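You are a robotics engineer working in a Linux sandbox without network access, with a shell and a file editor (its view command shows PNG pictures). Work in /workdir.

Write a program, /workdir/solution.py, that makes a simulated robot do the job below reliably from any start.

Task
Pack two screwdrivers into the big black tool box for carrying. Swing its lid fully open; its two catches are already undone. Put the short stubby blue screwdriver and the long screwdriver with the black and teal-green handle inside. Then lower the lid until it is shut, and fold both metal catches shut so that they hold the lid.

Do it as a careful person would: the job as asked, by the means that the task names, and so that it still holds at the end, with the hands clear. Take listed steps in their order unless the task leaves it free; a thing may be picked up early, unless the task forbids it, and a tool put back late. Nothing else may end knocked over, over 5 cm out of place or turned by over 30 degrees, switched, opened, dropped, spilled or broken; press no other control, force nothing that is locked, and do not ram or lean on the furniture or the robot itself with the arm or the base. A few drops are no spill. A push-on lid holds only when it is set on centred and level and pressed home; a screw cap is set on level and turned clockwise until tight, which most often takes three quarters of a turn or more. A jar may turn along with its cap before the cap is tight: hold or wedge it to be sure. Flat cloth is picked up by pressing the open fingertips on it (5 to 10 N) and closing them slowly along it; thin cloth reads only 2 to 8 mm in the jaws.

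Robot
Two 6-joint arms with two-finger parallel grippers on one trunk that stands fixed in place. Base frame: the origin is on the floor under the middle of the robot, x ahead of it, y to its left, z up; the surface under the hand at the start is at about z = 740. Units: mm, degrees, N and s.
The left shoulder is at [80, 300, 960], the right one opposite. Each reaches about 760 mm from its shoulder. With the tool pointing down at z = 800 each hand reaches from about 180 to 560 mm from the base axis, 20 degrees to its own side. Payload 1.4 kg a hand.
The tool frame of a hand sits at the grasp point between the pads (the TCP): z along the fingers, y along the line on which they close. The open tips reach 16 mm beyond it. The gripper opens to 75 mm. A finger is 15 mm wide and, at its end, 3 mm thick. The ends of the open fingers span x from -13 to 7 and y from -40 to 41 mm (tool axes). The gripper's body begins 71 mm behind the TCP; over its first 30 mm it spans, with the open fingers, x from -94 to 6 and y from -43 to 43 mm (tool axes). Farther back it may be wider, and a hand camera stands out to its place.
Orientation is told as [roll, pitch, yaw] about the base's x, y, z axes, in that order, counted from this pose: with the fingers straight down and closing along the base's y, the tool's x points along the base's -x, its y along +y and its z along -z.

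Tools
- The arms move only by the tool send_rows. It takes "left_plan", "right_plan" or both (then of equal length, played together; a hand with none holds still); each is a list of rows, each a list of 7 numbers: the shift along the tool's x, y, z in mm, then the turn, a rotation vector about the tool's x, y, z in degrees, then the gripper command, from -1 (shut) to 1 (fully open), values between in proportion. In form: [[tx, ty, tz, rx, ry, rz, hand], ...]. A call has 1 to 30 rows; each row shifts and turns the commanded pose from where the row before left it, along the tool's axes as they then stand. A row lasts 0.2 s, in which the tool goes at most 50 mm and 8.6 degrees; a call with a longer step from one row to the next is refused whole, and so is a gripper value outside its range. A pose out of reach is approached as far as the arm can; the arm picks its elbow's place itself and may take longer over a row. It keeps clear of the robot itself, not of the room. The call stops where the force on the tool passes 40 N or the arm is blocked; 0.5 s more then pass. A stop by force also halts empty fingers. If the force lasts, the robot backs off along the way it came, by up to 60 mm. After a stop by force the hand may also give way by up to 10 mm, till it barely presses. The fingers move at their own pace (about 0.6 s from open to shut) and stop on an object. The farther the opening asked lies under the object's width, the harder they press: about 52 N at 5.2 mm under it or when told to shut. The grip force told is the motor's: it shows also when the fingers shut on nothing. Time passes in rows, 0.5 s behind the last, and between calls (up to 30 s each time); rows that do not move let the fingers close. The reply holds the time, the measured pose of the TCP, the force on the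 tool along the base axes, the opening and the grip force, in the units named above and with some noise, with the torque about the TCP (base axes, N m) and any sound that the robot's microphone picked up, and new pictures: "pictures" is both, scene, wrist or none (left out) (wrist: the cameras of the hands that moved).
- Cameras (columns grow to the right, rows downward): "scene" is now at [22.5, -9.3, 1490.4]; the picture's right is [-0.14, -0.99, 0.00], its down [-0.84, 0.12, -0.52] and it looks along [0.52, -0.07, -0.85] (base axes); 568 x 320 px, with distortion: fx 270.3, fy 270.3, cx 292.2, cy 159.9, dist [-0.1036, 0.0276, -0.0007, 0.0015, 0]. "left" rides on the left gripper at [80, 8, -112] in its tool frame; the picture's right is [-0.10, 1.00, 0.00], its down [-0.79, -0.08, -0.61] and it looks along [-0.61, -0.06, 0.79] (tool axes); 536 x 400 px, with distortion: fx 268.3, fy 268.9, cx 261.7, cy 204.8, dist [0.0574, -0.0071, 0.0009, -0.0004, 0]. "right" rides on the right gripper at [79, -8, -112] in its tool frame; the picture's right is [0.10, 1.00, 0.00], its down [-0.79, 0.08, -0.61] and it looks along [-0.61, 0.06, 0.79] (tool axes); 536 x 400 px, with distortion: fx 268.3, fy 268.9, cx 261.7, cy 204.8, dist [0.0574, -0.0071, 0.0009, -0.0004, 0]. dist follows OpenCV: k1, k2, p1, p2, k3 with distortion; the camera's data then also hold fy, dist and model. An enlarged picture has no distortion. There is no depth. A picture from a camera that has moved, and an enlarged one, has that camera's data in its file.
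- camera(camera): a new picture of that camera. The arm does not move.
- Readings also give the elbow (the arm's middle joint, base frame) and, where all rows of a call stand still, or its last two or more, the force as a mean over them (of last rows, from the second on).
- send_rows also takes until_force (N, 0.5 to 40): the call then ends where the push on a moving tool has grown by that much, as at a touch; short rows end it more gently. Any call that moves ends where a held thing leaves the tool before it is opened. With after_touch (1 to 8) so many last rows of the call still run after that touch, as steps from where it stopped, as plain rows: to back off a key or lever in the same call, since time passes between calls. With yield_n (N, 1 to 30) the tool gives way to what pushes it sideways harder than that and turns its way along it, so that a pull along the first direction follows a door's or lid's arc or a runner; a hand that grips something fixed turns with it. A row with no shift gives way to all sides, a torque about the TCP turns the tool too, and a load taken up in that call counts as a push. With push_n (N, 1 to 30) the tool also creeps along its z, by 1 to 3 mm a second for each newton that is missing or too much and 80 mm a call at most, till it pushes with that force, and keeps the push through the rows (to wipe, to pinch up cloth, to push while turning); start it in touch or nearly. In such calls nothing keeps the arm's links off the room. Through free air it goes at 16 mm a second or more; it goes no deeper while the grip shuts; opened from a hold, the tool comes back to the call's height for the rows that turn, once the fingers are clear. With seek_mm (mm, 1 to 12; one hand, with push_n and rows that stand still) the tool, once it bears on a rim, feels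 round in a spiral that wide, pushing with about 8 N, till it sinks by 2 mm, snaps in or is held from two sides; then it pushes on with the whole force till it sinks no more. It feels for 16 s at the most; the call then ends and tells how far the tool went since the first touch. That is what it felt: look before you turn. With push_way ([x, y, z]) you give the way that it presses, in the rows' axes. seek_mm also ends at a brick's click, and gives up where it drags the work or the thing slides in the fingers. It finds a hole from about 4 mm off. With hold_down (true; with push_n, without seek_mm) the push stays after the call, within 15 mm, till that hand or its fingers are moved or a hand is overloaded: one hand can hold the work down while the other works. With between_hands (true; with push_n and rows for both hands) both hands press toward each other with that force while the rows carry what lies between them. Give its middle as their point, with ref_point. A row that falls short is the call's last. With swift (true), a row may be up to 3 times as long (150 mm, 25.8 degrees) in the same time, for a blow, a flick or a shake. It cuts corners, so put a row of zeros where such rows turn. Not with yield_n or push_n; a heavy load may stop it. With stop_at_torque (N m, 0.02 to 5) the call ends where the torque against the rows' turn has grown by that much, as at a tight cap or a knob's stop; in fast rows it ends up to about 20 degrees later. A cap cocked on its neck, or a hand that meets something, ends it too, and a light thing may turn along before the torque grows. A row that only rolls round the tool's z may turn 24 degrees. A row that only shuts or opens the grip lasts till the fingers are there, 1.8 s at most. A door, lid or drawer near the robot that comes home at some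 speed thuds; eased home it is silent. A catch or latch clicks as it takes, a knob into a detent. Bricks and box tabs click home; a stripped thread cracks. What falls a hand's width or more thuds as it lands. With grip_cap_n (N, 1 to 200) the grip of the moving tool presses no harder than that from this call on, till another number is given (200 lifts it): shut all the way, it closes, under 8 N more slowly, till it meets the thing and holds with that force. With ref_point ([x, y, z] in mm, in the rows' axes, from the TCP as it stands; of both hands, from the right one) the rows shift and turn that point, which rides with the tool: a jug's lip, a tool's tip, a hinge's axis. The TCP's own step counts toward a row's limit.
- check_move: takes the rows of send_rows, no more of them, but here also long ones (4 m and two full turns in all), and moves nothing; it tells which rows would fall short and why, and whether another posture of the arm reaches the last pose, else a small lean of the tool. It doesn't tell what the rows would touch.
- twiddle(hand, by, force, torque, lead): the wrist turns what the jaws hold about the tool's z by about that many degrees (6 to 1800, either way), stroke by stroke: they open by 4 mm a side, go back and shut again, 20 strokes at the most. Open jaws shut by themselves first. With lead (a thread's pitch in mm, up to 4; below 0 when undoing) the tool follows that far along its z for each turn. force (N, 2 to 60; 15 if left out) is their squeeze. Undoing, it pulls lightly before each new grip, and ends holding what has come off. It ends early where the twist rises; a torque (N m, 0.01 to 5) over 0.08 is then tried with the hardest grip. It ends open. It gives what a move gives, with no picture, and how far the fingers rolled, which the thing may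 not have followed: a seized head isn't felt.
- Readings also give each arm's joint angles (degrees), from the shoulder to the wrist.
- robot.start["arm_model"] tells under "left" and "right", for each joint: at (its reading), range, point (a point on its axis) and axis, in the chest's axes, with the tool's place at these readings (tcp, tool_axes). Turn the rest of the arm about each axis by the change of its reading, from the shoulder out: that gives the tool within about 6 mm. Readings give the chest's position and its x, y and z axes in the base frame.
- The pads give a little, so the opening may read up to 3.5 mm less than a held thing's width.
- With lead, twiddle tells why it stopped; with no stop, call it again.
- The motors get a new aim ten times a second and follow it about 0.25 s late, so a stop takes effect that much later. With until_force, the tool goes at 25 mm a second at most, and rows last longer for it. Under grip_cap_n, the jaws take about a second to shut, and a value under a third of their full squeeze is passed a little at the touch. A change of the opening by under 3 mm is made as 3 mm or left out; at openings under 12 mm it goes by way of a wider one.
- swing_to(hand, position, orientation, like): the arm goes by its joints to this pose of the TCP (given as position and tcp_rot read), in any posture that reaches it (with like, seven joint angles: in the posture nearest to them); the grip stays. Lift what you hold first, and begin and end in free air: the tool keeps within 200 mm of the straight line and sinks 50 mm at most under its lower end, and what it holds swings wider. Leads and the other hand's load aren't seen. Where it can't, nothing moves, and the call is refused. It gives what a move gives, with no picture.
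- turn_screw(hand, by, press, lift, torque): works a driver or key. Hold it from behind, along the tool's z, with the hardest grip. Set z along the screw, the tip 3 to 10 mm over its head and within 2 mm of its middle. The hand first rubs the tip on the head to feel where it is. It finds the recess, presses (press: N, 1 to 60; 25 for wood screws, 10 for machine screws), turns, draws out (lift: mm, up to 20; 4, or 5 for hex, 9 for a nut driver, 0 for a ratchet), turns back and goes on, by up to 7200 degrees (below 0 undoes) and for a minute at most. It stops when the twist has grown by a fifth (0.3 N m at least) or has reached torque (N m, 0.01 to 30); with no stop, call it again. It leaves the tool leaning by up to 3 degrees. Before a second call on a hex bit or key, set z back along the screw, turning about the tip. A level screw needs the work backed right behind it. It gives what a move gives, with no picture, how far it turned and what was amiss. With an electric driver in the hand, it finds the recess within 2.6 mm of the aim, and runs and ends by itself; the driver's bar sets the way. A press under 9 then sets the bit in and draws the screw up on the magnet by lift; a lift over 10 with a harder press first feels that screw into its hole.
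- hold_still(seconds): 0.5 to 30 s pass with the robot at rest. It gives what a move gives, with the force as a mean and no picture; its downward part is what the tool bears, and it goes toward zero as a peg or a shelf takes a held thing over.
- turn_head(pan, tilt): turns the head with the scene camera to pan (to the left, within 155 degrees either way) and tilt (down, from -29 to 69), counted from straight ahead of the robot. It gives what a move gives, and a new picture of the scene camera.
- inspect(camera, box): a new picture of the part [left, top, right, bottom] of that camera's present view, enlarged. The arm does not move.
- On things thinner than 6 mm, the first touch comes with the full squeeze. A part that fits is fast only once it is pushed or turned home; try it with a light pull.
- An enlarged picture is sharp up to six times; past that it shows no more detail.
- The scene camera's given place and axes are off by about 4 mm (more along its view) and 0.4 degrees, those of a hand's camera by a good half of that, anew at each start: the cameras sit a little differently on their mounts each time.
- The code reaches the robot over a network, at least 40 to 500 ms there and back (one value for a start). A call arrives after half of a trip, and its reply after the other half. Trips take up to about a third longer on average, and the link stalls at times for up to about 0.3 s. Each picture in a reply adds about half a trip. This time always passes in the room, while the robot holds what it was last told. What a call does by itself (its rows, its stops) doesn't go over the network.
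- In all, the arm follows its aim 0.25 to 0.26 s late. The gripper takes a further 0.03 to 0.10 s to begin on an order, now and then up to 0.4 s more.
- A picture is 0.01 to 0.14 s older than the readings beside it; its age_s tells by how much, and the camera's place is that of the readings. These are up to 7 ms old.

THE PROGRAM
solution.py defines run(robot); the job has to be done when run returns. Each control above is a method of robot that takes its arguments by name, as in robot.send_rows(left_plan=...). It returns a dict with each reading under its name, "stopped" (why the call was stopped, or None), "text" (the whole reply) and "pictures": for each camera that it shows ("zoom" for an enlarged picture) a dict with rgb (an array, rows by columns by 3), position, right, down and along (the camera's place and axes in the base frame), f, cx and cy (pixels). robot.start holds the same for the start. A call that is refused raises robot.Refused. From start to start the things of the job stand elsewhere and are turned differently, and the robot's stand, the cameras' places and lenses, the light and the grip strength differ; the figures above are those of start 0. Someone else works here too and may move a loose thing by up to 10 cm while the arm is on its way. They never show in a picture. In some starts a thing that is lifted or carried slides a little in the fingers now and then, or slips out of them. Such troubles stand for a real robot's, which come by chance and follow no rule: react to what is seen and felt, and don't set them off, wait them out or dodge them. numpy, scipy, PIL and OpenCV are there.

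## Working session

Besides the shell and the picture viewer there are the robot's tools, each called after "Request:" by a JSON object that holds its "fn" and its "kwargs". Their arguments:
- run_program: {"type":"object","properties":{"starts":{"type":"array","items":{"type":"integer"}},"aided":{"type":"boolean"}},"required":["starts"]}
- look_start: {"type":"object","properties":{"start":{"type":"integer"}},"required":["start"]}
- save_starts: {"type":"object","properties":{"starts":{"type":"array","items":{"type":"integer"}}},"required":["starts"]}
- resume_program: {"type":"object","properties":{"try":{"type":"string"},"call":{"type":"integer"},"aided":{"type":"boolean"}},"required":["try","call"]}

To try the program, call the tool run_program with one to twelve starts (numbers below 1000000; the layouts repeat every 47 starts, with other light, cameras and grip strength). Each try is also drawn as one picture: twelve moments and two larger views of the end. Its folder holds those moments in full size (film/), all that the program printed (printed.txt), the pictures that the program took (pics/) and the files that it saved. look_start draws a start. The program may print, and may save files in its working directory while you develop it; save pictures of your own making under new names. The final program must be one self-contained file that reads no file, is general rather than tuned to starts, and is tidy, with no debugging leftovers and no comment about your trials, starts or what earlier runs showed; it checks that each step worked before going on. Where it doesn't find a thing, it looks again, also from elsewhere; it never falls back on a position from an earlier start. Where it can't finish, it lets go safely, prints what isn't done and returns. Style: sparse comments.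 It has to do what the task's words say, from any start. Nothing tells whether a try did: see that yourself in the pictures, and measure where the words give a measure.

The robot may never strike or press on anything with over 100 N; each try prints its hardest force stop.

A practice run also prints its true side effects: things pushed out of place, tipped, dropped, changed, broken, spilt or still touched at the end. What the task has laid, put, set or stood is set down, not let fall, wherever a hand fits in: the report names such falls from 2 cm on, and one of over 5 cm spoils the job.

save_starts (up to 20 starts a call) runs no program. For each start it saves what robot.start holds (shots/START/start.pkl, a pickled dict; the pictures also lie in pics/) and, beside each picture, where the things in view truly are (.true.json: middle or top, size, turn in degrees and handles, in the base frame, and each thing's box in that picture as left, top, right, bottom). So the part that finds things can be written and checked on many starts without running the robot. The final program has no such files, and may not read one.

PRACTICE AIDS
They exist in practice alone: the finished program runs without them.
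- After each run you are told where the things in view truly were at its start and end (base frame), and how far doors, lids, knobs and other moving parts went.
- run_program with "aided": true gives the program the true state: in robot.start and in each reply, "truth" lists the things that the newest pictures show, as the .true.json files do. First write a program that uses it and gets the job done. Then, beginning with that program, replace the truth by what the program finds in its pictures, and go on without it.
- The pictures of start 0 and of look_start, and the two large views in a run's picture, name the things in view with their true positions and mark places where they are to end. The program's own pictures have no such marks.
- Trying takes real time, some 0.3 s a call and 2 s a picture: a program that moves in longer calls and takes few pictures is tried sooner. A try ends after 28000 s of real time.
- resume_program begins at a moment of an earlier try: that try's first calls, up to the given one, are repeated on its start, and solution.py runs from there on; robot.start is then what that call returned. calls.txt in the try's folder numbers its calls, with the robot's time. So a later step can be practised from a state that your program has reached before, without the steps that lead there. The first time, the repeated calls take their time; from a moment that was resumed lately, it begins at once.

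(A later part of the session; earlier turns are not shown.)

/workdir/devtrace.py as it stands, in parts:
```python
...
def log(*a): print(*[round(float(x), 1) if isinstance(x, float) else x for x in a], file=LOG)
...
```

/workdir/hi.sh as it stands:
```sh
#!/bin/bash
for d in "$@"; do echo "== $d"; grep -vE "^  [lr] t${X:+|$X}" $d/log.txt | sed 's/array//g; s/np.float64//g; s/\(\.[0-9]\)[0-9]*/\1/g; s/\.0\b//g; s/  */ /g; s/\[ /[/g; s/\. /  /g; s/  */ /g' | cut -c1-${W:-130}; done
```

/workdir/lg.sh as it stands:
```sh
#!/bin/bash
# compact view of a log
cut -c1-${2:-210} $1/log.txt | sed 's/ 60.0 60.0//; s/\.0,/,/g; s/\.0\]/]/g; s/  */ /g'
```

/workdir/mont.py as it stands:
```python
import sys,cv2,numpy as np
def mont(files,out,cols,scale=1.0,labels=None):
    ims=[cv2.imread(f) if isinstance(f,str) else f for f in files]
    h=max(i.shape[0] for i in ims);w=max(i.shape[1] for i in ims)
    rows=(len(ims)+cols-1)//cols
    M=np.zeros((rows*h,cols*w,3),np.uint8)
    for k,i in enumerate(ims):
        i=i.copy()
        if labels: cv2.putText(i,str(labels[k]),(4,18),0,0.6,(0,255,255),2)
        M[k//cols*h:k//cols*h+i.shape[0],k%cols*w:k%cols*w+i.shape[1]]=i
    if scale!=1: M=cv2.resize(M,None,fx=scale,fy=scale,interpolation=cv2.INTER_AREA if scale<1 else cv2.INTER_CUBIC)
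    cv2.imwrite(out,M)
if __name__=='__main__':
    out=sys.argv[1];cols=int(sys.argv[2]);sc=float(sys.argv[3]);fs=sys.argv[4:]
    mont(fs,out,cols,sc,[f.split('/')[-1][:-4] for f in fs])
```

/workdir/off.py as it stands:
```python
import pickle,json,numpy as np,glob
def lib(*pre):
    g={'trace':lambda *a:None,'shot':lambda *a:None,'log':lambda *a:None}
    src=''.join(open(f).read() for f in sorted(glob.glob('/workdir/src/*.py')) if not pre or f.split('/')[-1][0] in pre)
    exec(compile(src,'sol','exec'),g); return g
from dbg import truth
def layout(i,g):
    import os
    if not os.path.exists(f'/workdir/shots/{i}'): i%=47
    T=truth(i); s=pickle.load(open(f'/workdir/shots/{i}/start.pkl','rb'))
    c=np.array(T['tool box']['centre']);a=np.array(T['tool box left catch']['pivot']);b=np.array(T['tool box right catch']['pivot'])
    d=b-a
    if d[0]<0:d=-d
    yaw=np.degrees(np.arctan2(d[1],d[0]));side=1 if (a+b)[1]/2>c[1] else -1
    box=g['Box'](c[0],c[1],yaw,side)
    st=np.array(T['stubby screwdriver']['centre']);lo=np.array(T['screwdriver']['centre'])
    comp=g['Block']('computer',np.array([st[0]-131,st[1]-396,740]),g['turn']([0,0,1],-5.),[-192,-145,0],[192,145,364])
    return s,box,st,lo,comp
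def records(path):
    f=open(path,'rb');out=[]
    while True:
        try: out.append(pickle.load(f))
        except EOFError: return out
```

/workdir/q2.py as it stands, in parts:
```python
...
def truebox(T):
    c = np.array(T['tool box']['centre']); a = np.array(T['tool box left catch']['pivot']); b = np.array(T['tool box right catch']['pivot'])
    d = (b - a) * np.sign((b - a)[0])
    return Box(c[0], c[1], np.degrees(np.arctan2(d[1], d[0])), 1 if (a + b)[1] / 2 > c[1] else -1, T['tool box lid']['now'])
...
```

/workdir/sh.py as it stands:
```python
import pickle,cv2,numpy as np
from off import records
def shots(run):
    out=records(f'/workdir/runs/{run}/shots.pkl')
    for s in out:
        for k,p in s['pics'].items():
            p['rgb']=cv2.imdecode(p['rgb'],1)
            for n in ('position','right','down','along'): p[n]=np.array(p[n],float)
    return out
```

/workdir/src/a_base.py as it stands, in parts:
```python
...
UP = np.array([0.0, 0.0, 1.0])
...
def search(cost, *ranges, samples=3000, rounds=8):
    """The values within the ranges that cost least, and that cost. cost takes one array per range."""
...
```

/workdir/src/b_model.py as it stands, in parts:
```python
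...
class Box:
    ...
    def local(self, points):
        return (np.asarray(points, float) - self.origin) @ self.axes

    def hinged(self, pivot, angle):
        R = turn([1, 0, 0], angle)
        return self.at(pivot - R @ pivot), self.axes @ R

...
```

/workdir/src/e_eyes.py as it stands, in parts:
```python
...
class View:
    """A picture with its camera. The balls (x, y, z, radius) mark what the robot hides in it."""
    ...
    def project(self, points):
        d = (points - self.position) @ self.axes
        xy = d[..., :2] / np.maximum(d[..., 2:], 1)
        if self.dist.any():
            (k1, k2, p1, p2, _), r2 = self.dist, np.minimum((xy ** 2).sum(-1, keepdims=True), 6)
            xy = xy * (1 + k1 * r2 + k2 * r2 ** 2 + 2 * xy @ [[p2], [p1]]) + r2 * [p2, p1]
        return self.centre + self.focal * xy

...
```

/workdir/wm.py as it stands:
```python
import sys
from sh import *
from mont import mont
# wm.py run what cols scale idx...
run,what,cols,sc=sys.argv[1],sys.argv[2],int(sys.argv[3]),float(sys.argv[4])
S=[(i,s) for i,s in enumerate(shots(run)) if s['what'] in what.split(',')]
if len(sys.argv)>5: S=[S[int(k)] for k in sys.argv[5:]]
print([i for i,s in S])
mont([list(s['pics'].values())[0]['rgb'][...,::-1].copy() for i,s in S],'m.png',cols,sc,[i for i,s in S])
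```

```bash
cd /workdir; X="   fit|   seen|located|lookout|box|bound" ./hi.sh runs/030_start100 runs/030_start98 ; grep -h -E "thud|stopped|reach" runs/030*/log.txt | cut -c1-250
```

```text
== runs/030_start100
grip 1.3 [26.3 46.4 0.5 94.2] 62
offset [-0.4 2.5 -4.9]
bar offsets {np.True_: (-5.5)} [-14.8 -0.2 -5.7]
pick stubby screwdriver 0 37 0 [0.1 0.2 0.8]
sighted [537.8 -134.5 756.5] -3 ERR [-6.2 5.5 1.5] -2.9
grasp miss [2.7 1.8 -4.4]
put 0.1 [25 7 -0.4 2.8 -9.9 12.5]
put miss [5 6.5 5.1]
packed [550.5 109.6 773.2] 27 ERR [-13.8 7.8 14.2] -4.3 [2.8 -9.9 20.3] [2.9 -23.9 33.2]
pick long screwdriver 0 18 -36 [0.1 0 0.5]
sighted [362.2 -229.6 751.4] 2 ERR [6 2.3 -4.6] -1.6
grasp miss [-0.3 3.6 -3.9]
put 9.6 [-8.9 -5 4.7 -110.5 22.9 0.5]
put miss [1.8 1.3 -5.9]
packed [440 64.5 762.5] -6 ERR [0.8 9.7 2.5] -1.7 [-110.5 22.9 26.5] [-109.9 14.9 22.5]
grip 1.6 [27 46.5 -0.5 95.2] 62
offset [3 -0.7 -2.6]
bar offsets {np.True_: (-5.5), np.False_: (-7.6)} [9.1 8.2 -1.1]
pinch 0 0 [37.9 0.4 0 -0.1]
tips [([-109., 70., 159.]), ([-109., 127., 111.])]
squeeze 65 134 16.1 0
tips [([-109., 70., 159.]), ([-109., 127., 111.])]
squeeze 85 139 21 0
tips [([-108., 72., 159.]), ([-108., 130., 111.])]
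squeeze 110 139 22 0
tips [([-109., 72., 159.]), ([-108., 130., 111.])]
squeeze 135 139 22 0
TROUBLE the catch does not click
pinch 0 0 [37.8 0.3 -0 -0 ]
tips [([-109., 72., 159.]), ([-109., 130., 111.])]
squeeze 65 134 16.3 1
pinch 1 1.8 [40.8 39.5 3.2 -0.1]
tips [([114., 70., 165.]), ([121., 127., 117.])]
squeeze 65 134 6 1
tips [([114., 71., 165.]), ([122., 128., 117.])]
squeeze 85 139 7.8 1
tips [([111., 71., 165.]), ([117., 127., 116.])]
squeeze 110 139 10.2 2
drift [-0.6 15.6 0 ]
== runs/030_start98
grip 8.6 [-46 45.7 14.3 65.9] 62
offset [3.7 8.6 1.7]
offset [0.3 -0.5 -1.8]
bar offsets {np.True_: (-3.3)} [0.2 0.9 -4.1]
pick stubby screwdriver 19.3 37 0 [1.9 25 0 ]
sighted [630.7 -141.1 761.5] 9 ERR [-13.3 -1.1 6.5] 9.1
grasp miss [3.9 -0.9 -2.5]
put 15 [-36.4 14.5 -2.3 -22.3 -6.6 13.8]
put miss [4.8 4.9 3.7]
packed [625.2 32.9 765.4] -42 ERR [-3.7 12.4 6.4] 3.5 [-22.3 -6.6 21.7] [-7.4 -1.2 25.4]
pick long screwdriver 0 28 -36 [0.1 0 0.5]
sighted [462.2 -228.5 757 ] 5 ERR [6 3.4 1 ] 0.7
grasp miss [8.1 2.1 -4.5]
put 32.6 [-1.9 4.7 26.9 -112.2 43.8 3 ]
put miss [-1.9 2.5 6.4]
packed [519.3 85.8 772.9] -7 ERR [-1.3 5.1 12.9] 1.3 [-112.2 43.8 29.8] [-117.3 40.6 32.9]
grip 8.1 [-46 45.8 15 68 ] 44
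offset [2 -0.2 -2 ]
bar offsets {np.True_: (-3.3), np.False_: (14.2)} [9.5 12.4 5 ]
pinch 0 0.2 [37.7 13.6 -0 -0.2]
tips [([-110., 68., 149.]), ([-111., 127., 102.])]
squeeze 65 134 14.1 1
pulls {0: (21.1), 20: (12.4), 40: (7.6), 60: (4.5)}
grip 8.6 [-45.8 45.3 16.2 66 ] 62
bar offsets {np.True_: (-3.3), np.False_: (11.1)} [8.9 10.4 1.8]
pinch 1 6.1 [41.3 43.5 -12.6 -5.1]
tips [([89., 73., 149.]), ([106., 128., 100.])]
squeeze 65 134 6.7 2
drift [-44.2 1 0 ]
grip 7.2 [-46 45.9 15.2 71.6] 62
bar offsets {np.True_: (-3.3), np.False_: (14.3)} [7.5 12.8 4.4]
  r t313.8 p[454 -13 903] lag[ 1 14 24] F[1 0 1] w31.9 box [530.0, 93.0] 5.0 -0.0 11.4 60.0 stopped in row 14 (right hand): the held thing left the tool; the commanded pose is now the measured one stopped in row 14 (right hand): the held thing left t
  r t370.8 p[452 -17 900] lag[ 0 10 19] F[2 0 0] w38.5 box [530.0, 94.0] 5.0 -0.0 0.0 60.0 stopped in row 10 (right hand): the held thing left the tool; the commanded pose is now the measured one heard: click stopped in row 10 (right hand): the held 
  r t414.7 p[668  10 911] lag[ 4 17 26] F[6 3 0] w31.2 box [530.0, 95.0] 5.0 -0.0 0.0 4.1 stopped in row 11 (right hand): the held thing left the tool; the commanded pose is now the measured one stopped in row 11 (right hand): the held thing left the
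  r t428.6 p[662   8 912] lag[ 3 15 29] F[-3 -1 -1] w29.5 box [531.0, 98.0] 6.0 -0.0 0.0 0.0 stopped in row 9 (right hand): the held thing left the tool; the commanded pose is now the measured one heard: click stopped in row 9 (right hand): the held 
  l t290.9 p[453 165 890] lag[  0 -10  19] F[0 0 1] w40.0 box [561.0, 69.0] -174.0 -0.0 60.0 0.0 stopped in row 10 (left hand): the held thing left the tool; the commanded pose is now the measured one heard: click stopped in row 10 (left hand): the h
  r t330.7 p[724 -80 894] lag[ 3 10 24] F[2 0 0] w33.1 box [637.0, 36.0] -4.0 -0.0 0.0 0.0 stopped in row 10 (right hand): the held thing left the tool; the commanded pose is now the measured one heard: click stopped in row 10 (right hand): the held 
  l t230.5 p[614 106 937] lag[-17  -3 -10] F[-4  2 -1] w14.2 box [621.0, 109.0] -10.0 -0.0 60.0 60.0  heard: thud
  r t266.3 p[498  33 903] lag[ 2  4 20] F[-2 -2  0] w41.0 box [622.0, 111.0] -11.0 -0.0 0.0 60.0 stopped in row 10 (right hand): the held thing left the tool; the commanded pose is now the measured one heard: click stopped in row 10 (right hand): the
  r t291.4 p[707  -8 909] lag[ 7  2 23] F[-2  0  1] w42.7 box [623.0, 113.0] -10.0 -0.0 0.0 0.0 stopped in row 8 (right hand): the held thing left the tool; the commanded pose is now the measured one heard: click stopped in row 8 (right hand): the he
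  r t227.5 p[601  53 928] lag[ 0  0 -4] F[-5 -5 -4] w13.3 box [637.0, 42.0] 174.0 -0.0 60.0 60.0  heard: thud
  l t264.6 p[546 155 890] lag[ 4 -2 17] F[ 0  0 -1] w40.5 box [637.0, 40.0] 174.0 -0.0 60.0 -0.0 stopped in row 14 (left hand): the held thing left the tool; the commanded pose is now the measured one heard: click stopped in row 14 (left hand): the h
  l t336.2 p[693 139 891] lag[ 4 -5 21] F[1 0 0] w39.4 box [584.0, 45.0] 174.0 -0.0 0.0 0.0 stopped in row 9 (left hand): the held thing left the tool; the commanded pose is now the measured one heard: click stopped in row 9 (left hand): the held thi
  l t270.9 p[442 177 894] lag[ 1 -6 18] F[0 0 0] w39.2 box [549.0, 79.0] -175.0 -0.0 60.0 -0.0 stopped in row 14 (left hand): the held thing left the tool; the commanded pose is now the measured one heard: click stopped in row 14 (left hand): the hel
  l t294.1 p[656 186 890] lag[ 2 -6 12] F[0 0 0] w61.0 box [549.0, 77.0] -176.0 -0.0 4.2 0.0 stopped in row 6 (left hand): the held thing left the tool; the commanded pose is now the measured one stopped in row 6 (left hand): the held thing left the 
  l t305.9 p[656 183 900] lag[ 4 -8 24] F[0 0 0] w30.0 box [550.0, 73.0] -176.0 -0.0 0.0 0.0 stopped in row 10 (left hand): the held thing left the tool; the commanded pose is now the measured one heard: click stopped in row 10 (left hand): the held 
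```

View /workdir/runs/030_start100/film.png

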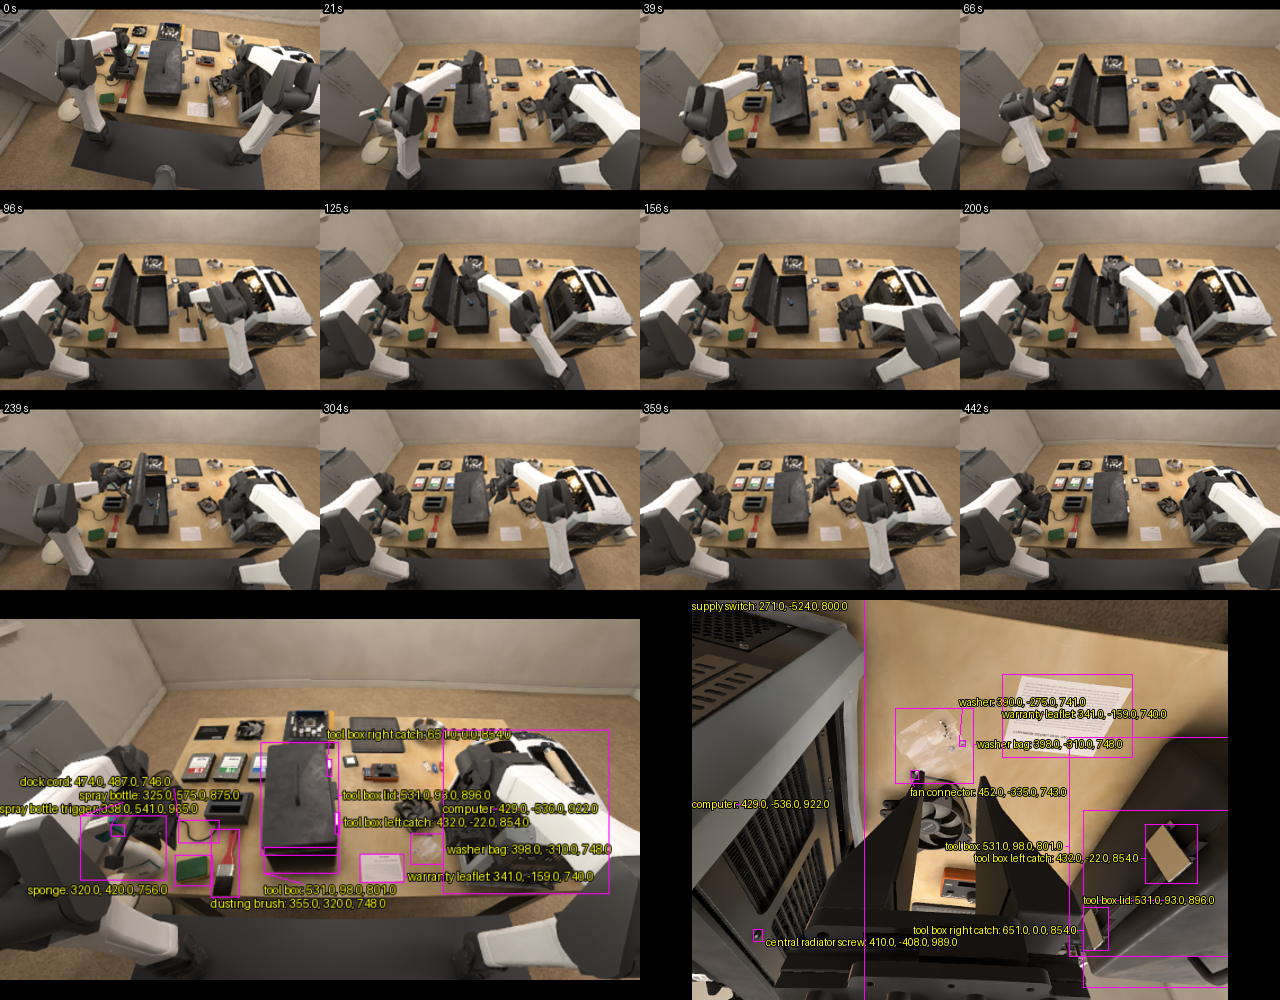

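```bash
cd /workdir; ./lg.sh runs/030_start100 130 | sed -n '/^pinch 0/,$p' | grep -v "seen box" | sed 's/ box//; s/ -0.0 / /' | cut -c1-110 | head -80; ./lg.sh runs/030_start96 130 | grep -B4 -A3 thud
```

```text
pinch 0 0.0 [37.9 0.4 0. -0.1]
 r t276.9 p[ 299 -296 950] lag[ 1 0 -1] F[3 0 1] w0.0 [530, 92] 5.0 
 r t282.4 p[ 462 -103 842] lag[ 1 -3 2] F[-4 -1 0] w0.0 [530, 92] 5.0 
 r t288.6 p[456 -67 901] lag[ -2 0 -10] F[ 3 1 -3] w0.0 [530, 92] 5.0 19.8 60.0 
 r t290.4 p[455 -41 924] lag[ 1 -1 5] F[-6 -2 -1] w0.0 [530, 92] 5.0 19.8 60.0 
 r t293.5 p[455 -42 924] lag[ 1 -2 6] F[0 0 0] w75.0 [530, 92] 5.0 19.8 60.0 
 r t296.4 p[454 -26 887] lag[ 4 -1 20] F[ 1 -3 5] w75.0 [530, 93] 5.0 19.8 60.0 
tips [array([-109., 70., 159.]), array([-109., 127., 111.])]
 r t300.9 p[454 -15 896] lag[ 1 11 16] F[5 2 4] w41.1 [530, 93] 5.0 11.5 60.0 
squeeze 65 134 16.1 0
 r t302.8 p[454 -41 921] lag[-3 2 -7] F[ 1 2 -1] w40.7 [530, 93] 5.0 11.5 60.0 
 r t304.1 p[454 -41 921] lag[-2 0 -1] F[-9 -2 -2] w40.7 [530, 93] 5.0 11.5 60.0 
 r t306.2 p[453 -41 921] lag[-2 0 0] F[-5 0 -1] w74.8 [530, 93] 5.0 11.5 60.0 
 r t309.1 p[454 -26 887] lag[ 4 -1 20] F[ 4 -2 6] w74.8 [530, 93] 5.0 11.5 60.0 
tips [array([-109., 70., 159.]), array([-109., 127., 111.])]
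 r t313.8 p[454 -13 903] lag[ 1 14 24] F[1 0 1] w31.9 [530, 93] 5.0 11.4 60.0 stopped in row 14 (right hand): 
squeeze 85 139 21.0 0
 r t315.5 p[454 -44 918] lag[ -3 -1 -11] F[-4 -1 -2] w31.9 [530, 93] 5.0 11.4 60.0 
 r t316.8 p[455 -43 918] lag[-2 -3 -5] F[-4 -1 -1] w31.9 [530, 93] 5.0 11.4 60.0 
 r t319.1 p[456 -43 919] lag[-1 -2 -5] F[-2 0 -1] w74.6 [530, 93] 5.0 11.4 60.0 
 r t321.8 p[455 -28 888] lag[ 6 -4 20] F[ 2 -2 7] w74.6 [530, 94] 5.0 11.4 60.0 
tips [array([-108., 72., 159.]), array([-108., 130., 111.])]
 r t326.2 p[455 -16 899] lag[ 1 13 20] F[-4 1 2] w32.1 [530, 94] 5.0 11.3 60.0 
squeeze 110 139 22.0 0
 r t328.2 p[455 -43 921] lag[-2 0 -8] F[-1 0 -1] w31.7 [530, 94] 5.0 11.3 60.0 
 r t329.5 p[454 -43 916] lag[ 0 -2 -3] F[-2 -1 1] w31.7 [530, 94] 5.0 11.3 60.0 
 r t331.6 p[453 -43 916] lag[-1 -2 -2] F[-5 0 0] w75.0 [530, 94] 5.0 11.3 60.0 
 r t332.9 p[455 -42 920] lag[-1 -2 -4] F[-2 1 -1] w75.0 [530, 94] 5.0 11.3 60.0 
 r t335.8 p[454 -28 888] lag[ 5 -4 20] F[ 4 -2 6] w75.0 [530, 94] 5.0 11.2 60.0 
tips [array([-109., 72., 159.]), array([-108., 130., 111.])]
 r t340.2 p[454 -15 899] lag[ 2 14 20] F[4 3 5] w32.1 [530, 94] 5.0 11.2 60.0 
squeeze 135 139 22.0 0
 r t342.1 p[454 -43 917] lag[ -3 0 -11] F[ 0 0 -2] w31.9 [530, 94] 5.0 11.1 60.0 
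TROUBLE the catch does not click
pinch 0 0.0 [37.8 0.3 -0. -0. ]
 r t346.6 p[454 -44 920] lag[-2 0 -8] F[-1 0 -1] w0.0 [530, 94] 5.0 11.1 60.0 
 r t349.7 p[ 459 -106 838] lag[ 5 -7 2] F[0 0 2] w0.0 [530, 94] 5.0 11.1 60.0 
 r t351.0 p[ 457 -103 840] lag[ 1 -8 -3] F[-5 -1 0] w0.0 [530, 94] 5.0 11.1 60.0 
 r t357.4 p[455 -68 896] lag[ -2 -3 -15] F[ 0 0 -2] w0.0 [530, 94] 5.0 11.1 60.0 
 r t359.3 p[453 -42 916] lag[ 1 -5 -3] F[-11 -3 -2] w0.0 [530, 94] 5.0 11.1 60.0 
 r t362.6 p[453 -43 917] lag[ 1 -6 -3] F[ 1 -1 0] w74.8 [530, 94] 5.0 11.1 60.0 
 r t363.9 p[454 -40 922] lag[ 1 -4 -2] F[-6 -2 -1] w74.8 [530, 94] 5.0 11.1 60.0 
 r t366.8 p[453 -27 888] lag[ 4 -4 20] F[ 2 -2 7] w75.0 [530, 94] 5.0 11.1 60.0 
tips [array([-109., 72., 159.]), array([-109., 130., 111.])]
 r t370.8 p[452 -17 900] lag[ 0 10 19] F[2 0 0] w38.5 [530, 94] 5.0 0.0 60.0 stopped in row 10 (right hand): t
squeeze 65 134 16.3 1
 r t372.5 p[453 -38 913] lag[ -3 4 -15] F[ 1 0 -2] w41.6 [530, 94] 5.0 0.0 60.0 
pinch 1 1.8 [40.8 39.5 3.2 -0.1]
 r t376.7 p[453 -39 914] lag[ -3 3 -14] F[ 3 1 -2] w0.0 [530, 94] 5.0 0.0 60.0 
 r t381.0 p[665 -83 841] lag[5 0 8] F[-1 0 1] w0.0 [530, 94] 5.0 0.0 60.0 
 r t387.5 p[664 -47 895] lag[ -1 3 -18] F[ 0 0 -3] w0.0 [530, 94] 5.0 0.0 22.4 
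 r t389.1 p[661 -22 921] lag[1 2 2] F[-1 -1 0] w0.0 [530, 94] 5.0 0.0 22.4 
 r t392.0 p[661 -22 919] lag[1 1 0] F[1 0 1] w75.0 [530, 94] 5.0 0.0 22.4 
 r t394.9 p[667 -7 893] lag[11 0 31] F[-2 -1 4] w75.0 [530, 95] 5.0 0.0 22.4 
tips [array([114., 70., 165.]), array([121., 127., 117.])]
 r t399.2 p[668 6 905] lag[ 3 12 18] F[-11 -4 1] w38.1 [530, 95] 5.0 0.0 4.1 
squeeze 65 134 6.0 1
 r t401.1 p[659 -21 914] lag[ -2 5 -17] F[ 0 0 -1] w38.1 [530, 95] 5.0 0.0 4.1 
 r t402.4 p[658 -21 912] lag[ -1 5 -14] F[10 3 1] w38.1 [530, 95] 5.0 0.0 4.1 
 r t404.6 p[658 -21 917] lag[-1 5 -9] F[0 0 0] w75.0 [530, 95] 5.0 0.0 4.1 
 r t405.9 p[659 -24 914] lag[ 0 5 -14] F[8 2 0] w75.0 [530, 95] 5.0 0.0 4.1 
 r t407.1 p[659 -25 919] lag[ 0 4 -15] F[ 5 2 -1] w75.0 [530, 95] 5.0 0.0 4.1 
 r t410.4 p[668 -8 893] lag[12 0 31] F[-5 -4 5] w75.0 [530, 95] 5.0 0.0 4.1 
tips [array([114., 71., 165.]), array([122., 128., 117.])]
 r t414.7 p[668 10 911] lag[ 4 17 26] F[6 3 0] w31.2 [530, 95] 5.0 0.0 4.1 stopped in row 11 (right hand): the
squeeze 85 139 7.8 1
 r t416.6 p[657 -24 913] lag[ -5 3 -17] F[ 2 1 -2] w31.2 [530, 95] 5.0 0.0 4.1 
 r t417.9 p[656 -24 914] lag[ -3 2 -12] F[8 4 0] w31.2 [530, 95] 5.0 0.0 4.1 
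 r t420.0 p[655 -24 910] lag[ -4 1 -16] F[-1 0 -2] w75.0 [530, 95] 5.0 0.0 4.1 
 r t421.2 p[658 -25 918] lag[ -4 2 -16] F[6 3 0] w75.0 [530, 95] 5.0 0.0 4.1 
 r t424.2 p[664 -8 893] lag[ 8 0 31] F[4 0 5] w75.0 [531, 96] 5.0 0.0 4.1 
tips [array([111., 71., 165.]), array([117., 127., 116.])]
 r t428.6 p[662 8 912] lag[ 3 15 29] F[-3 -1 -1] w29.5 [531, 98] 6.0 0.0 0.0 stopped in row 9 (right hand): th
squeeze 110 139 10.2 2
 r t430.3 p[656 -27 916] lag[ -7 1 -11] F[-9 -3 -1] w29.5 [531, 98] 6.0 0.0 0.0 
 r t437.5 p[ 294 -294 959] lag[-2 3 9] F[3 1 1] w29.5 [531, 98] 6.0 0.0 0.0 
 r t438.7 p[ 294 -294 959] lag[-2 3 9] F[3 1 1] w29.5 [531, 98] 6.0 0.0 0.0 
 r t440.0 p[ 293 -294 957] lag[-4 1 9] F[3 1 1] w29.5 [531, 98] 6.0 0.0 0.0 
 r t441.3 p[ 292 -294 953] lag[-4 0 12] F[0 1 2] w29.5 [531, 98] 6.0 0.0 0.0 
drift [-0.6 15.6 0. ]
offset [-1.3 1.1 -3.3]
 l t213.4 p[637 251 980] lag[5 8 3] F[-4 1 -1] w14.2 box [621, 109] -10.0 76.8 
 l t220.0 p[624 165 981] lag[ -9 -14 -6] F[ 7 -3 2] w14.0 box [621, 109] -10.0 34.6 
 l t226.7 p[615 114 946] lag[-17 -7 -18] F[-2 -1 -1] w14.2 box [621, 109] -10.0 5.4 
 l t230.5 p[614 106 937] lag[-17 -3 -10] F[-4 2 -1] w14.2 box [621, 109] -10.0 -0.0 heard: thud
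 l t232.5 p[613 105 937] lag[-1 -1 0] F[ 0 -1 0] w14.2 box [621, 109] -10.0 -0.0 
bar offsets {np.True_: np.float64(-6.930456926327008), np.False_: np.float64(12.75090052573089)} [ -1.6 -13.2 13.6]
 l t234.3 p[613 105 937] lag[-1 -1 0] F[ 1 -1 -1] w36.1 box [621, 109] -10.0 -0.0 
```

```bash
cd /workdir; python wm.py 030_start100 right 3 1 -12 -11 -10 -9 -6 -5
```

```text
[25, 32, 33, 34, 39, 40]
```

View /workdir/m.png

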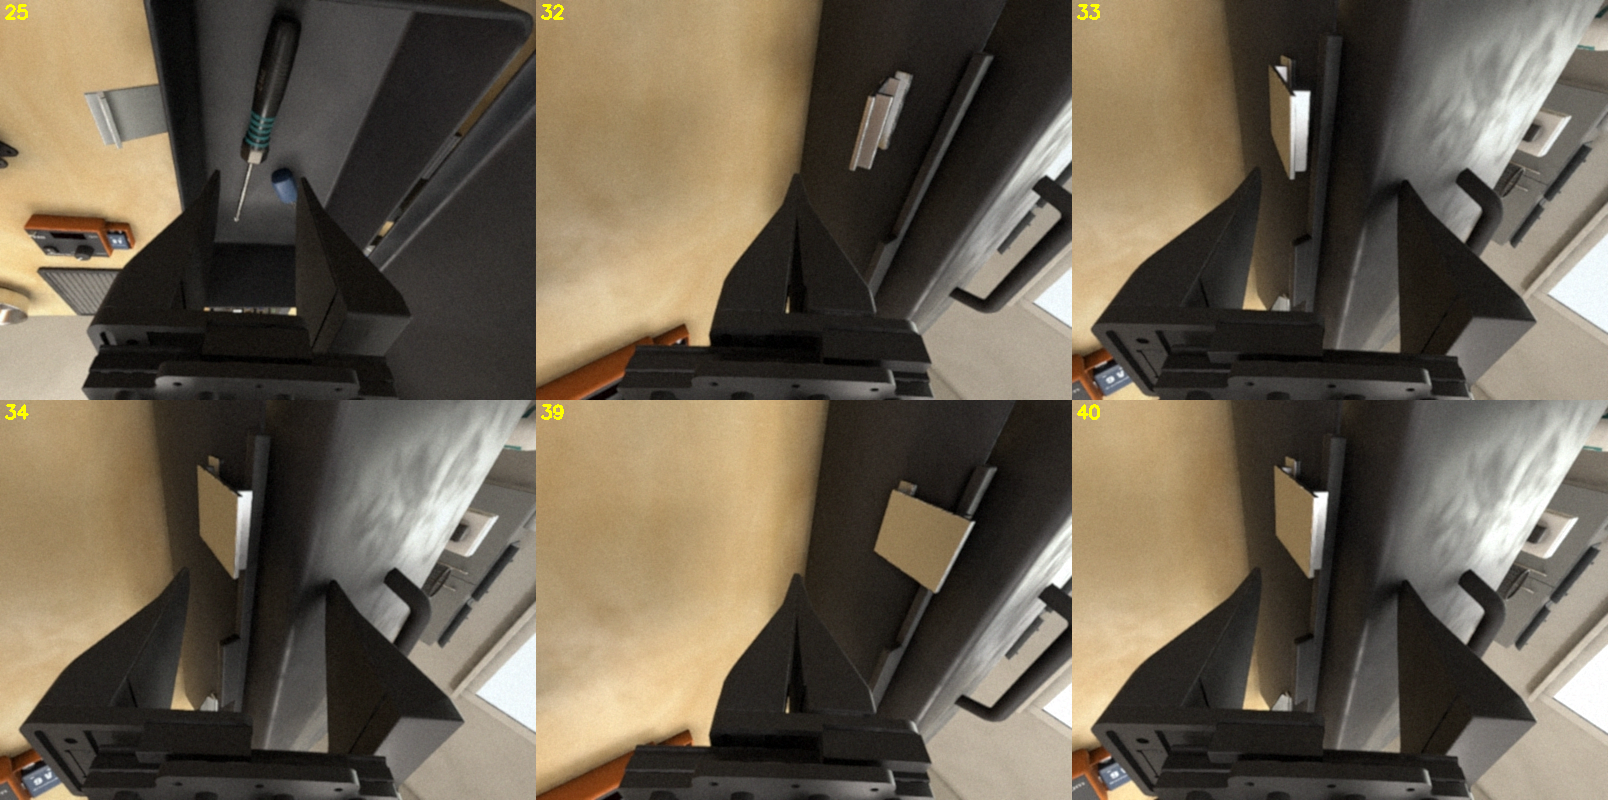

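```bash
cd /workdir; cat > q3.py <<'EOF'
from q2 import *
from mont import mont
def catch_shots(pattern):
    out=[]
    for run in sorted(r.split('/')[-2] for r in glob.glob(pattern+'/shots.pkl')):
        for i,s in enumerate(shots(run)):
            T=s['truth']; cam=list(s['pics'])[0]
            if cam not in('left','right') or 'tool box lid' not in T: continue
            box=truebox(T); a=int(cam=='right')
            if box.lid>1: continue
            l=box.local(s['p'][a])
            if l[1]>85 and l[1]<220 and abs(abs(l[0])-110)<60 and 80<l[2]<215:
                k=int(l[0]>0)
                c=[T[n] for n in ('tool box left catch','tool box right catch')]; c.sort(key=lambda t:t['pivot'][0])
                out.append(dict(run=run,i=i,box=box,k=k,angle=c[k]['now'],pic=s['pics'][cam],p=s['p'][a],R=s['R'][a],w=s['width'][a],side=cam))
    return out
if __name__=='__main__':
    S=catch_shots('runs/0[23][90]*'); pickle.dump([{**s,'box':(s['box'].x,s['box'].y,s['box'].yaw,s['box'].side)} for s in S],open('catch.pkl','wb'))
    seen=set(); A=[];B=[]
    for s in S:
        key=(s['run'],s['k'],s['w']>30)
        if key in seen: continue
        seen.add(key); (B if s['w']>30 else A).append(s)
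    for name,L in ('m.png',A),('m2.png',B):
        mont([s['pic']['rgb'][:260,110:430,::-1].copy() for s in L],name,6,0.9,[f"{s['run'][9:]} k{s['k']} {s['angle']:.0f}" for s in L])
EOF
python q3.py
```

```text
(no output)
```

View /workdir/m.png

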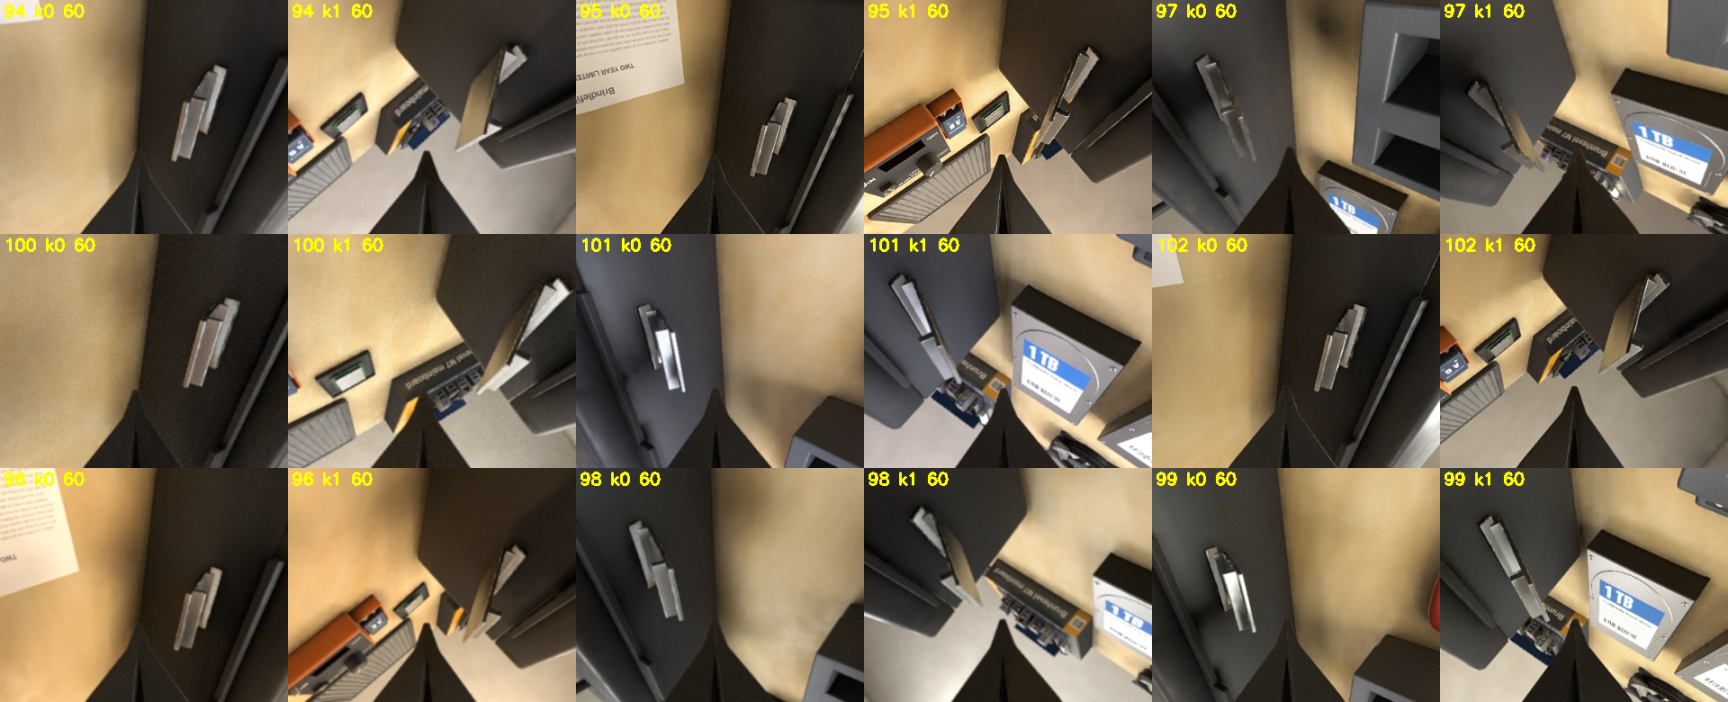

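View /workdir/m2.png

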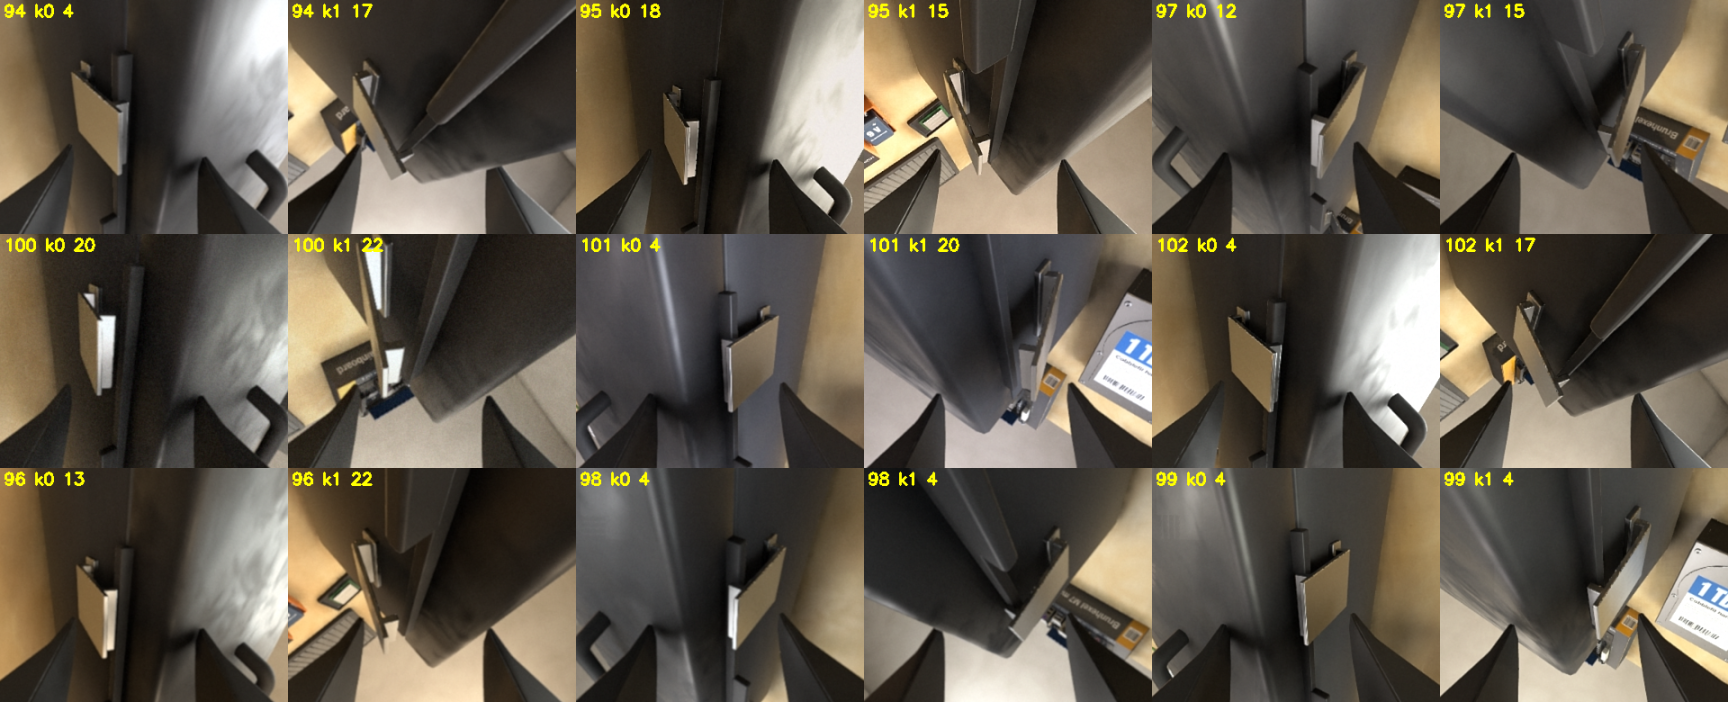

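```bash
cd /workdir; cat > q4.py <<'EOF'
from q3 import *
S=catch_shots('runs/0[23][90]*'); seen=set(); ims=[];lab=[]
for s in S:
    key=(s['run'],s['k'])
    if s['w']<30 or key in seen: continue
    seen.add(key)
    box=s['box']; v=View(s['pic']); v.position-=9*UP
    o,ax=box.hinged(box.CATCH_PIVOT,-s['angle']); u=box.CATCHES[s['k']]
    # height from the contact of the inner fingertip
    tip=box.local(s['p']+s['R']@[7,-box.side*37.5,16]); dz=tip[2]-160
    out=box.local(s['p']+s['R']@[7,box.side*37.5,16])
    im=cv2.resize(s['pic']['rgb'][...,::-1],None,fx=1.5,fy=1.5)
    for da,col in (0,(0,255,0)),(-10,(0,0,255)):
        P=o+np.array([[u-20,113,89],[u+20,113,89],[u+20,113,146],[u-20,113,146]])@ax.T+dz*UP+da*box.along
        cv2.polylines(im,[np.int32(v.project(P)*1.5)],True,col,1)
    ims.append(im[:360,230:600]); lab.append(f"{s['run'][9:]} k{s['k']} a{out[0]-u:.0f} f{out[1]:.0f} z{dz:.0f}")
mont(ims,'m.png',6,0.8,lab)
EOF
python q4.py
```

```text
(no output)
```

View /workdir/m.png

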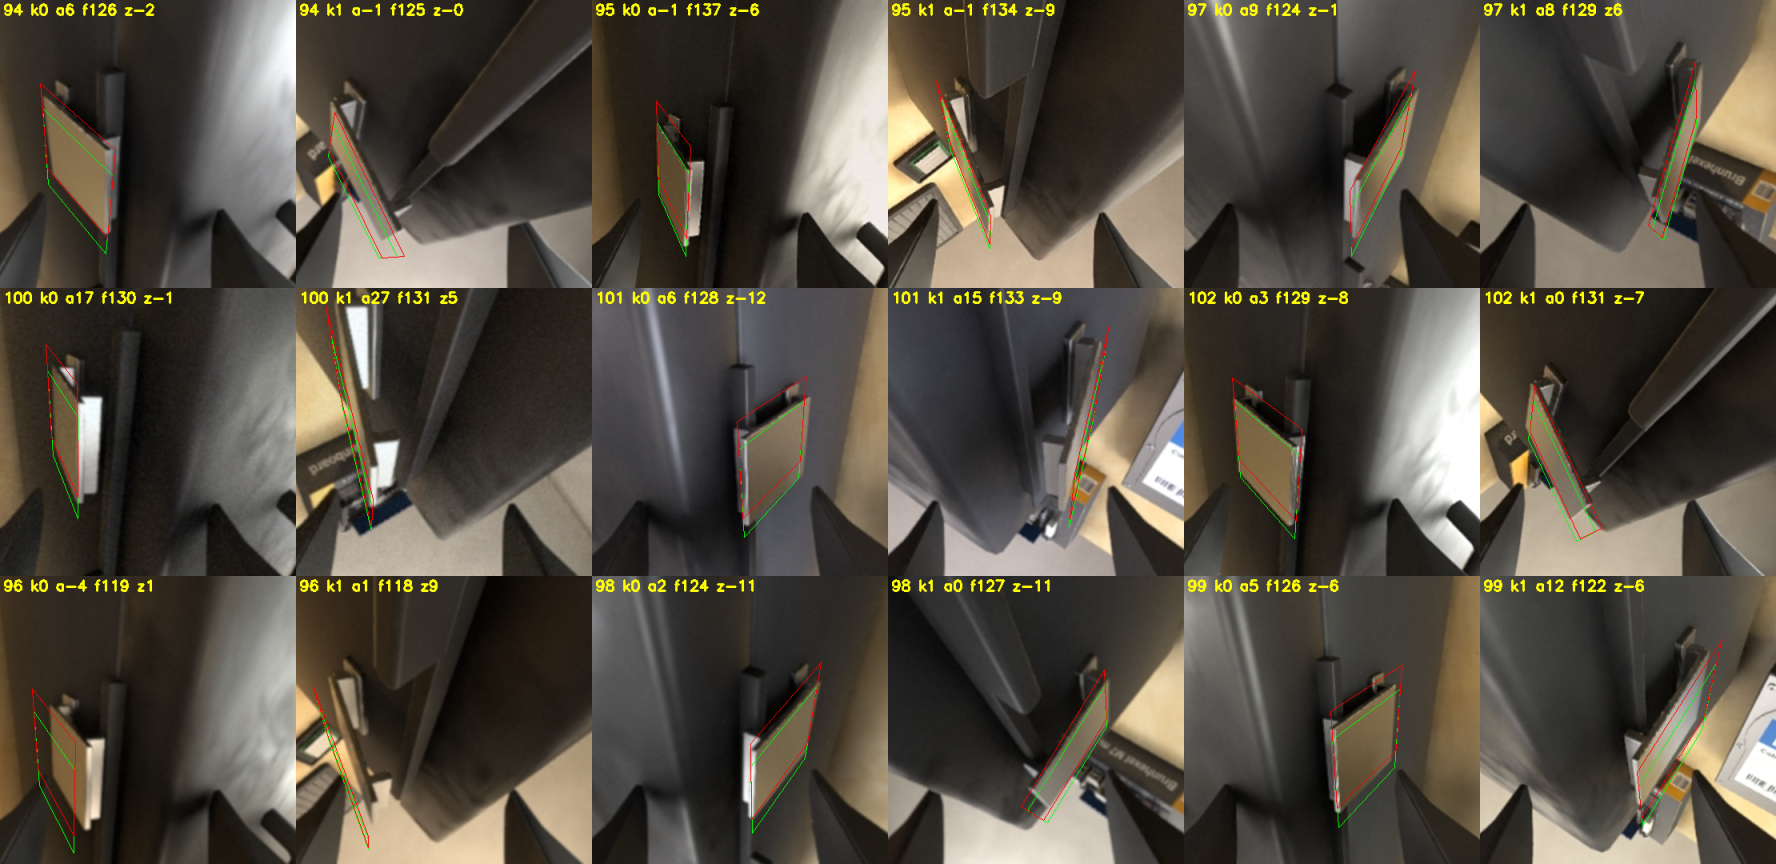

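```bash
cd /workdir; cat > be.py <<'EOF'
import re,sys,glob,numpy as np
np.set_printoptions(precision=1,suppress=True,linewidth=200)
for d in sys.argv[1:]:
    E={0:[],1:[]}; D=[]
    for l in open(d+'/log.txt'):
        m=re.search(r'seen box \[.*?\] (\S+) (\S+) (\d+) .*ERR \[\s*(\S+)\s+(\S+)\s*\] (\S+) (\S+)',l)
        if m: v=list(map(float,m.groups())); E[int(v[1]>50)].append(v[2:])
        m=re.search(r'^located.*ERR \[\s*(\S+)\s+(\S+)',l)
        if m: D.append(list(map(float,m.groups())))
    print(d[5:],'shut',np.median(E[0],0)[:4],np.ptp(E[0],axis=0)[1:3],'open',np.median(E[1],0),np.ptp(E[1],axis=0)[1:3],'drv',*np.array(D[:2]))
EOF
python be.py runs/029* runs/030*
```

```text
029_start94 shut [31.5  3.5  2.2  0.1] [1.5 1.3] open [54.   5.2  3.   0.4  0. ] [3.3 2.1] drv [ 8.6 -0.4] [ 8.2 -1.1]
029_start95 shut [27.5 -2.7 -4.2  0.5] [3.1 1.6] open [43.  -6.  -2.4  1.9 -2.3] [1.4 3.7] drv [-0.5 -1.2] [ 1.9 -0.1]
029_start96 shut [34.  -7.4  9.   0.8] [1.2 0.2] open [38.  -8.2  8.7  0.9  0. ] [1.5 0.6] drv [-7.1 10. ] [-3.6  8.9]
029_start97 shut [34.   3.2 -0.9  0.2] [2.3 1.6] open [55.   3.  -2.9  0.2  0. ] [1.8 1.2] drv [ 5.9 -2.8] [ 6.  -2.3]
030_start100 shut [34.  15.3 -1.2 -0.3] [4.3 2.1] open [59.5 13.8  3.2  0.6  0. ] [0.7 0.9] drv [15.7 -1.8] [16.5 -1.4]
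030_start101 shut [38.5  6.7  0.8  0.3] [1.8 1.6] open [61.   3.7  1.1  0.4  0. ] [1.8 0.7] drv [8.1 3.3] [9.5 2.7]
030_start102 shut [33.   4.7 -0.4 -0.5] [2.  1.3] open [50.   4.9  0.6 -0.4  0. ] [6.3 0.7] drv [ 8.  -3.4] [ 5.6 -2.2]
030_start96 shut [34.  -7.5  9.3  0.8] [1.5 0.6] open [37.  -8.2  8.9  0.8  0. ] [2.5 1.1] drv [-7.2 10.1] [-3.4  9.1]
030_start98 shut [43.5  4.2 -3.1  0.3] [1.5 7.4] open [62.   0.8 -5.8  0.  -0.4] [2.3 1.4] drv [ 3.4 -3. ] [ 5.8 -1.7]
030_start99 shut [42.   3.1 -1.8 -0.7] [1.5 6.5] open [56.  -0.5 -3.1 -0.6  0. ] [2.4 0.8] drv [-0.7  0.6] [0.6 3. ]
```

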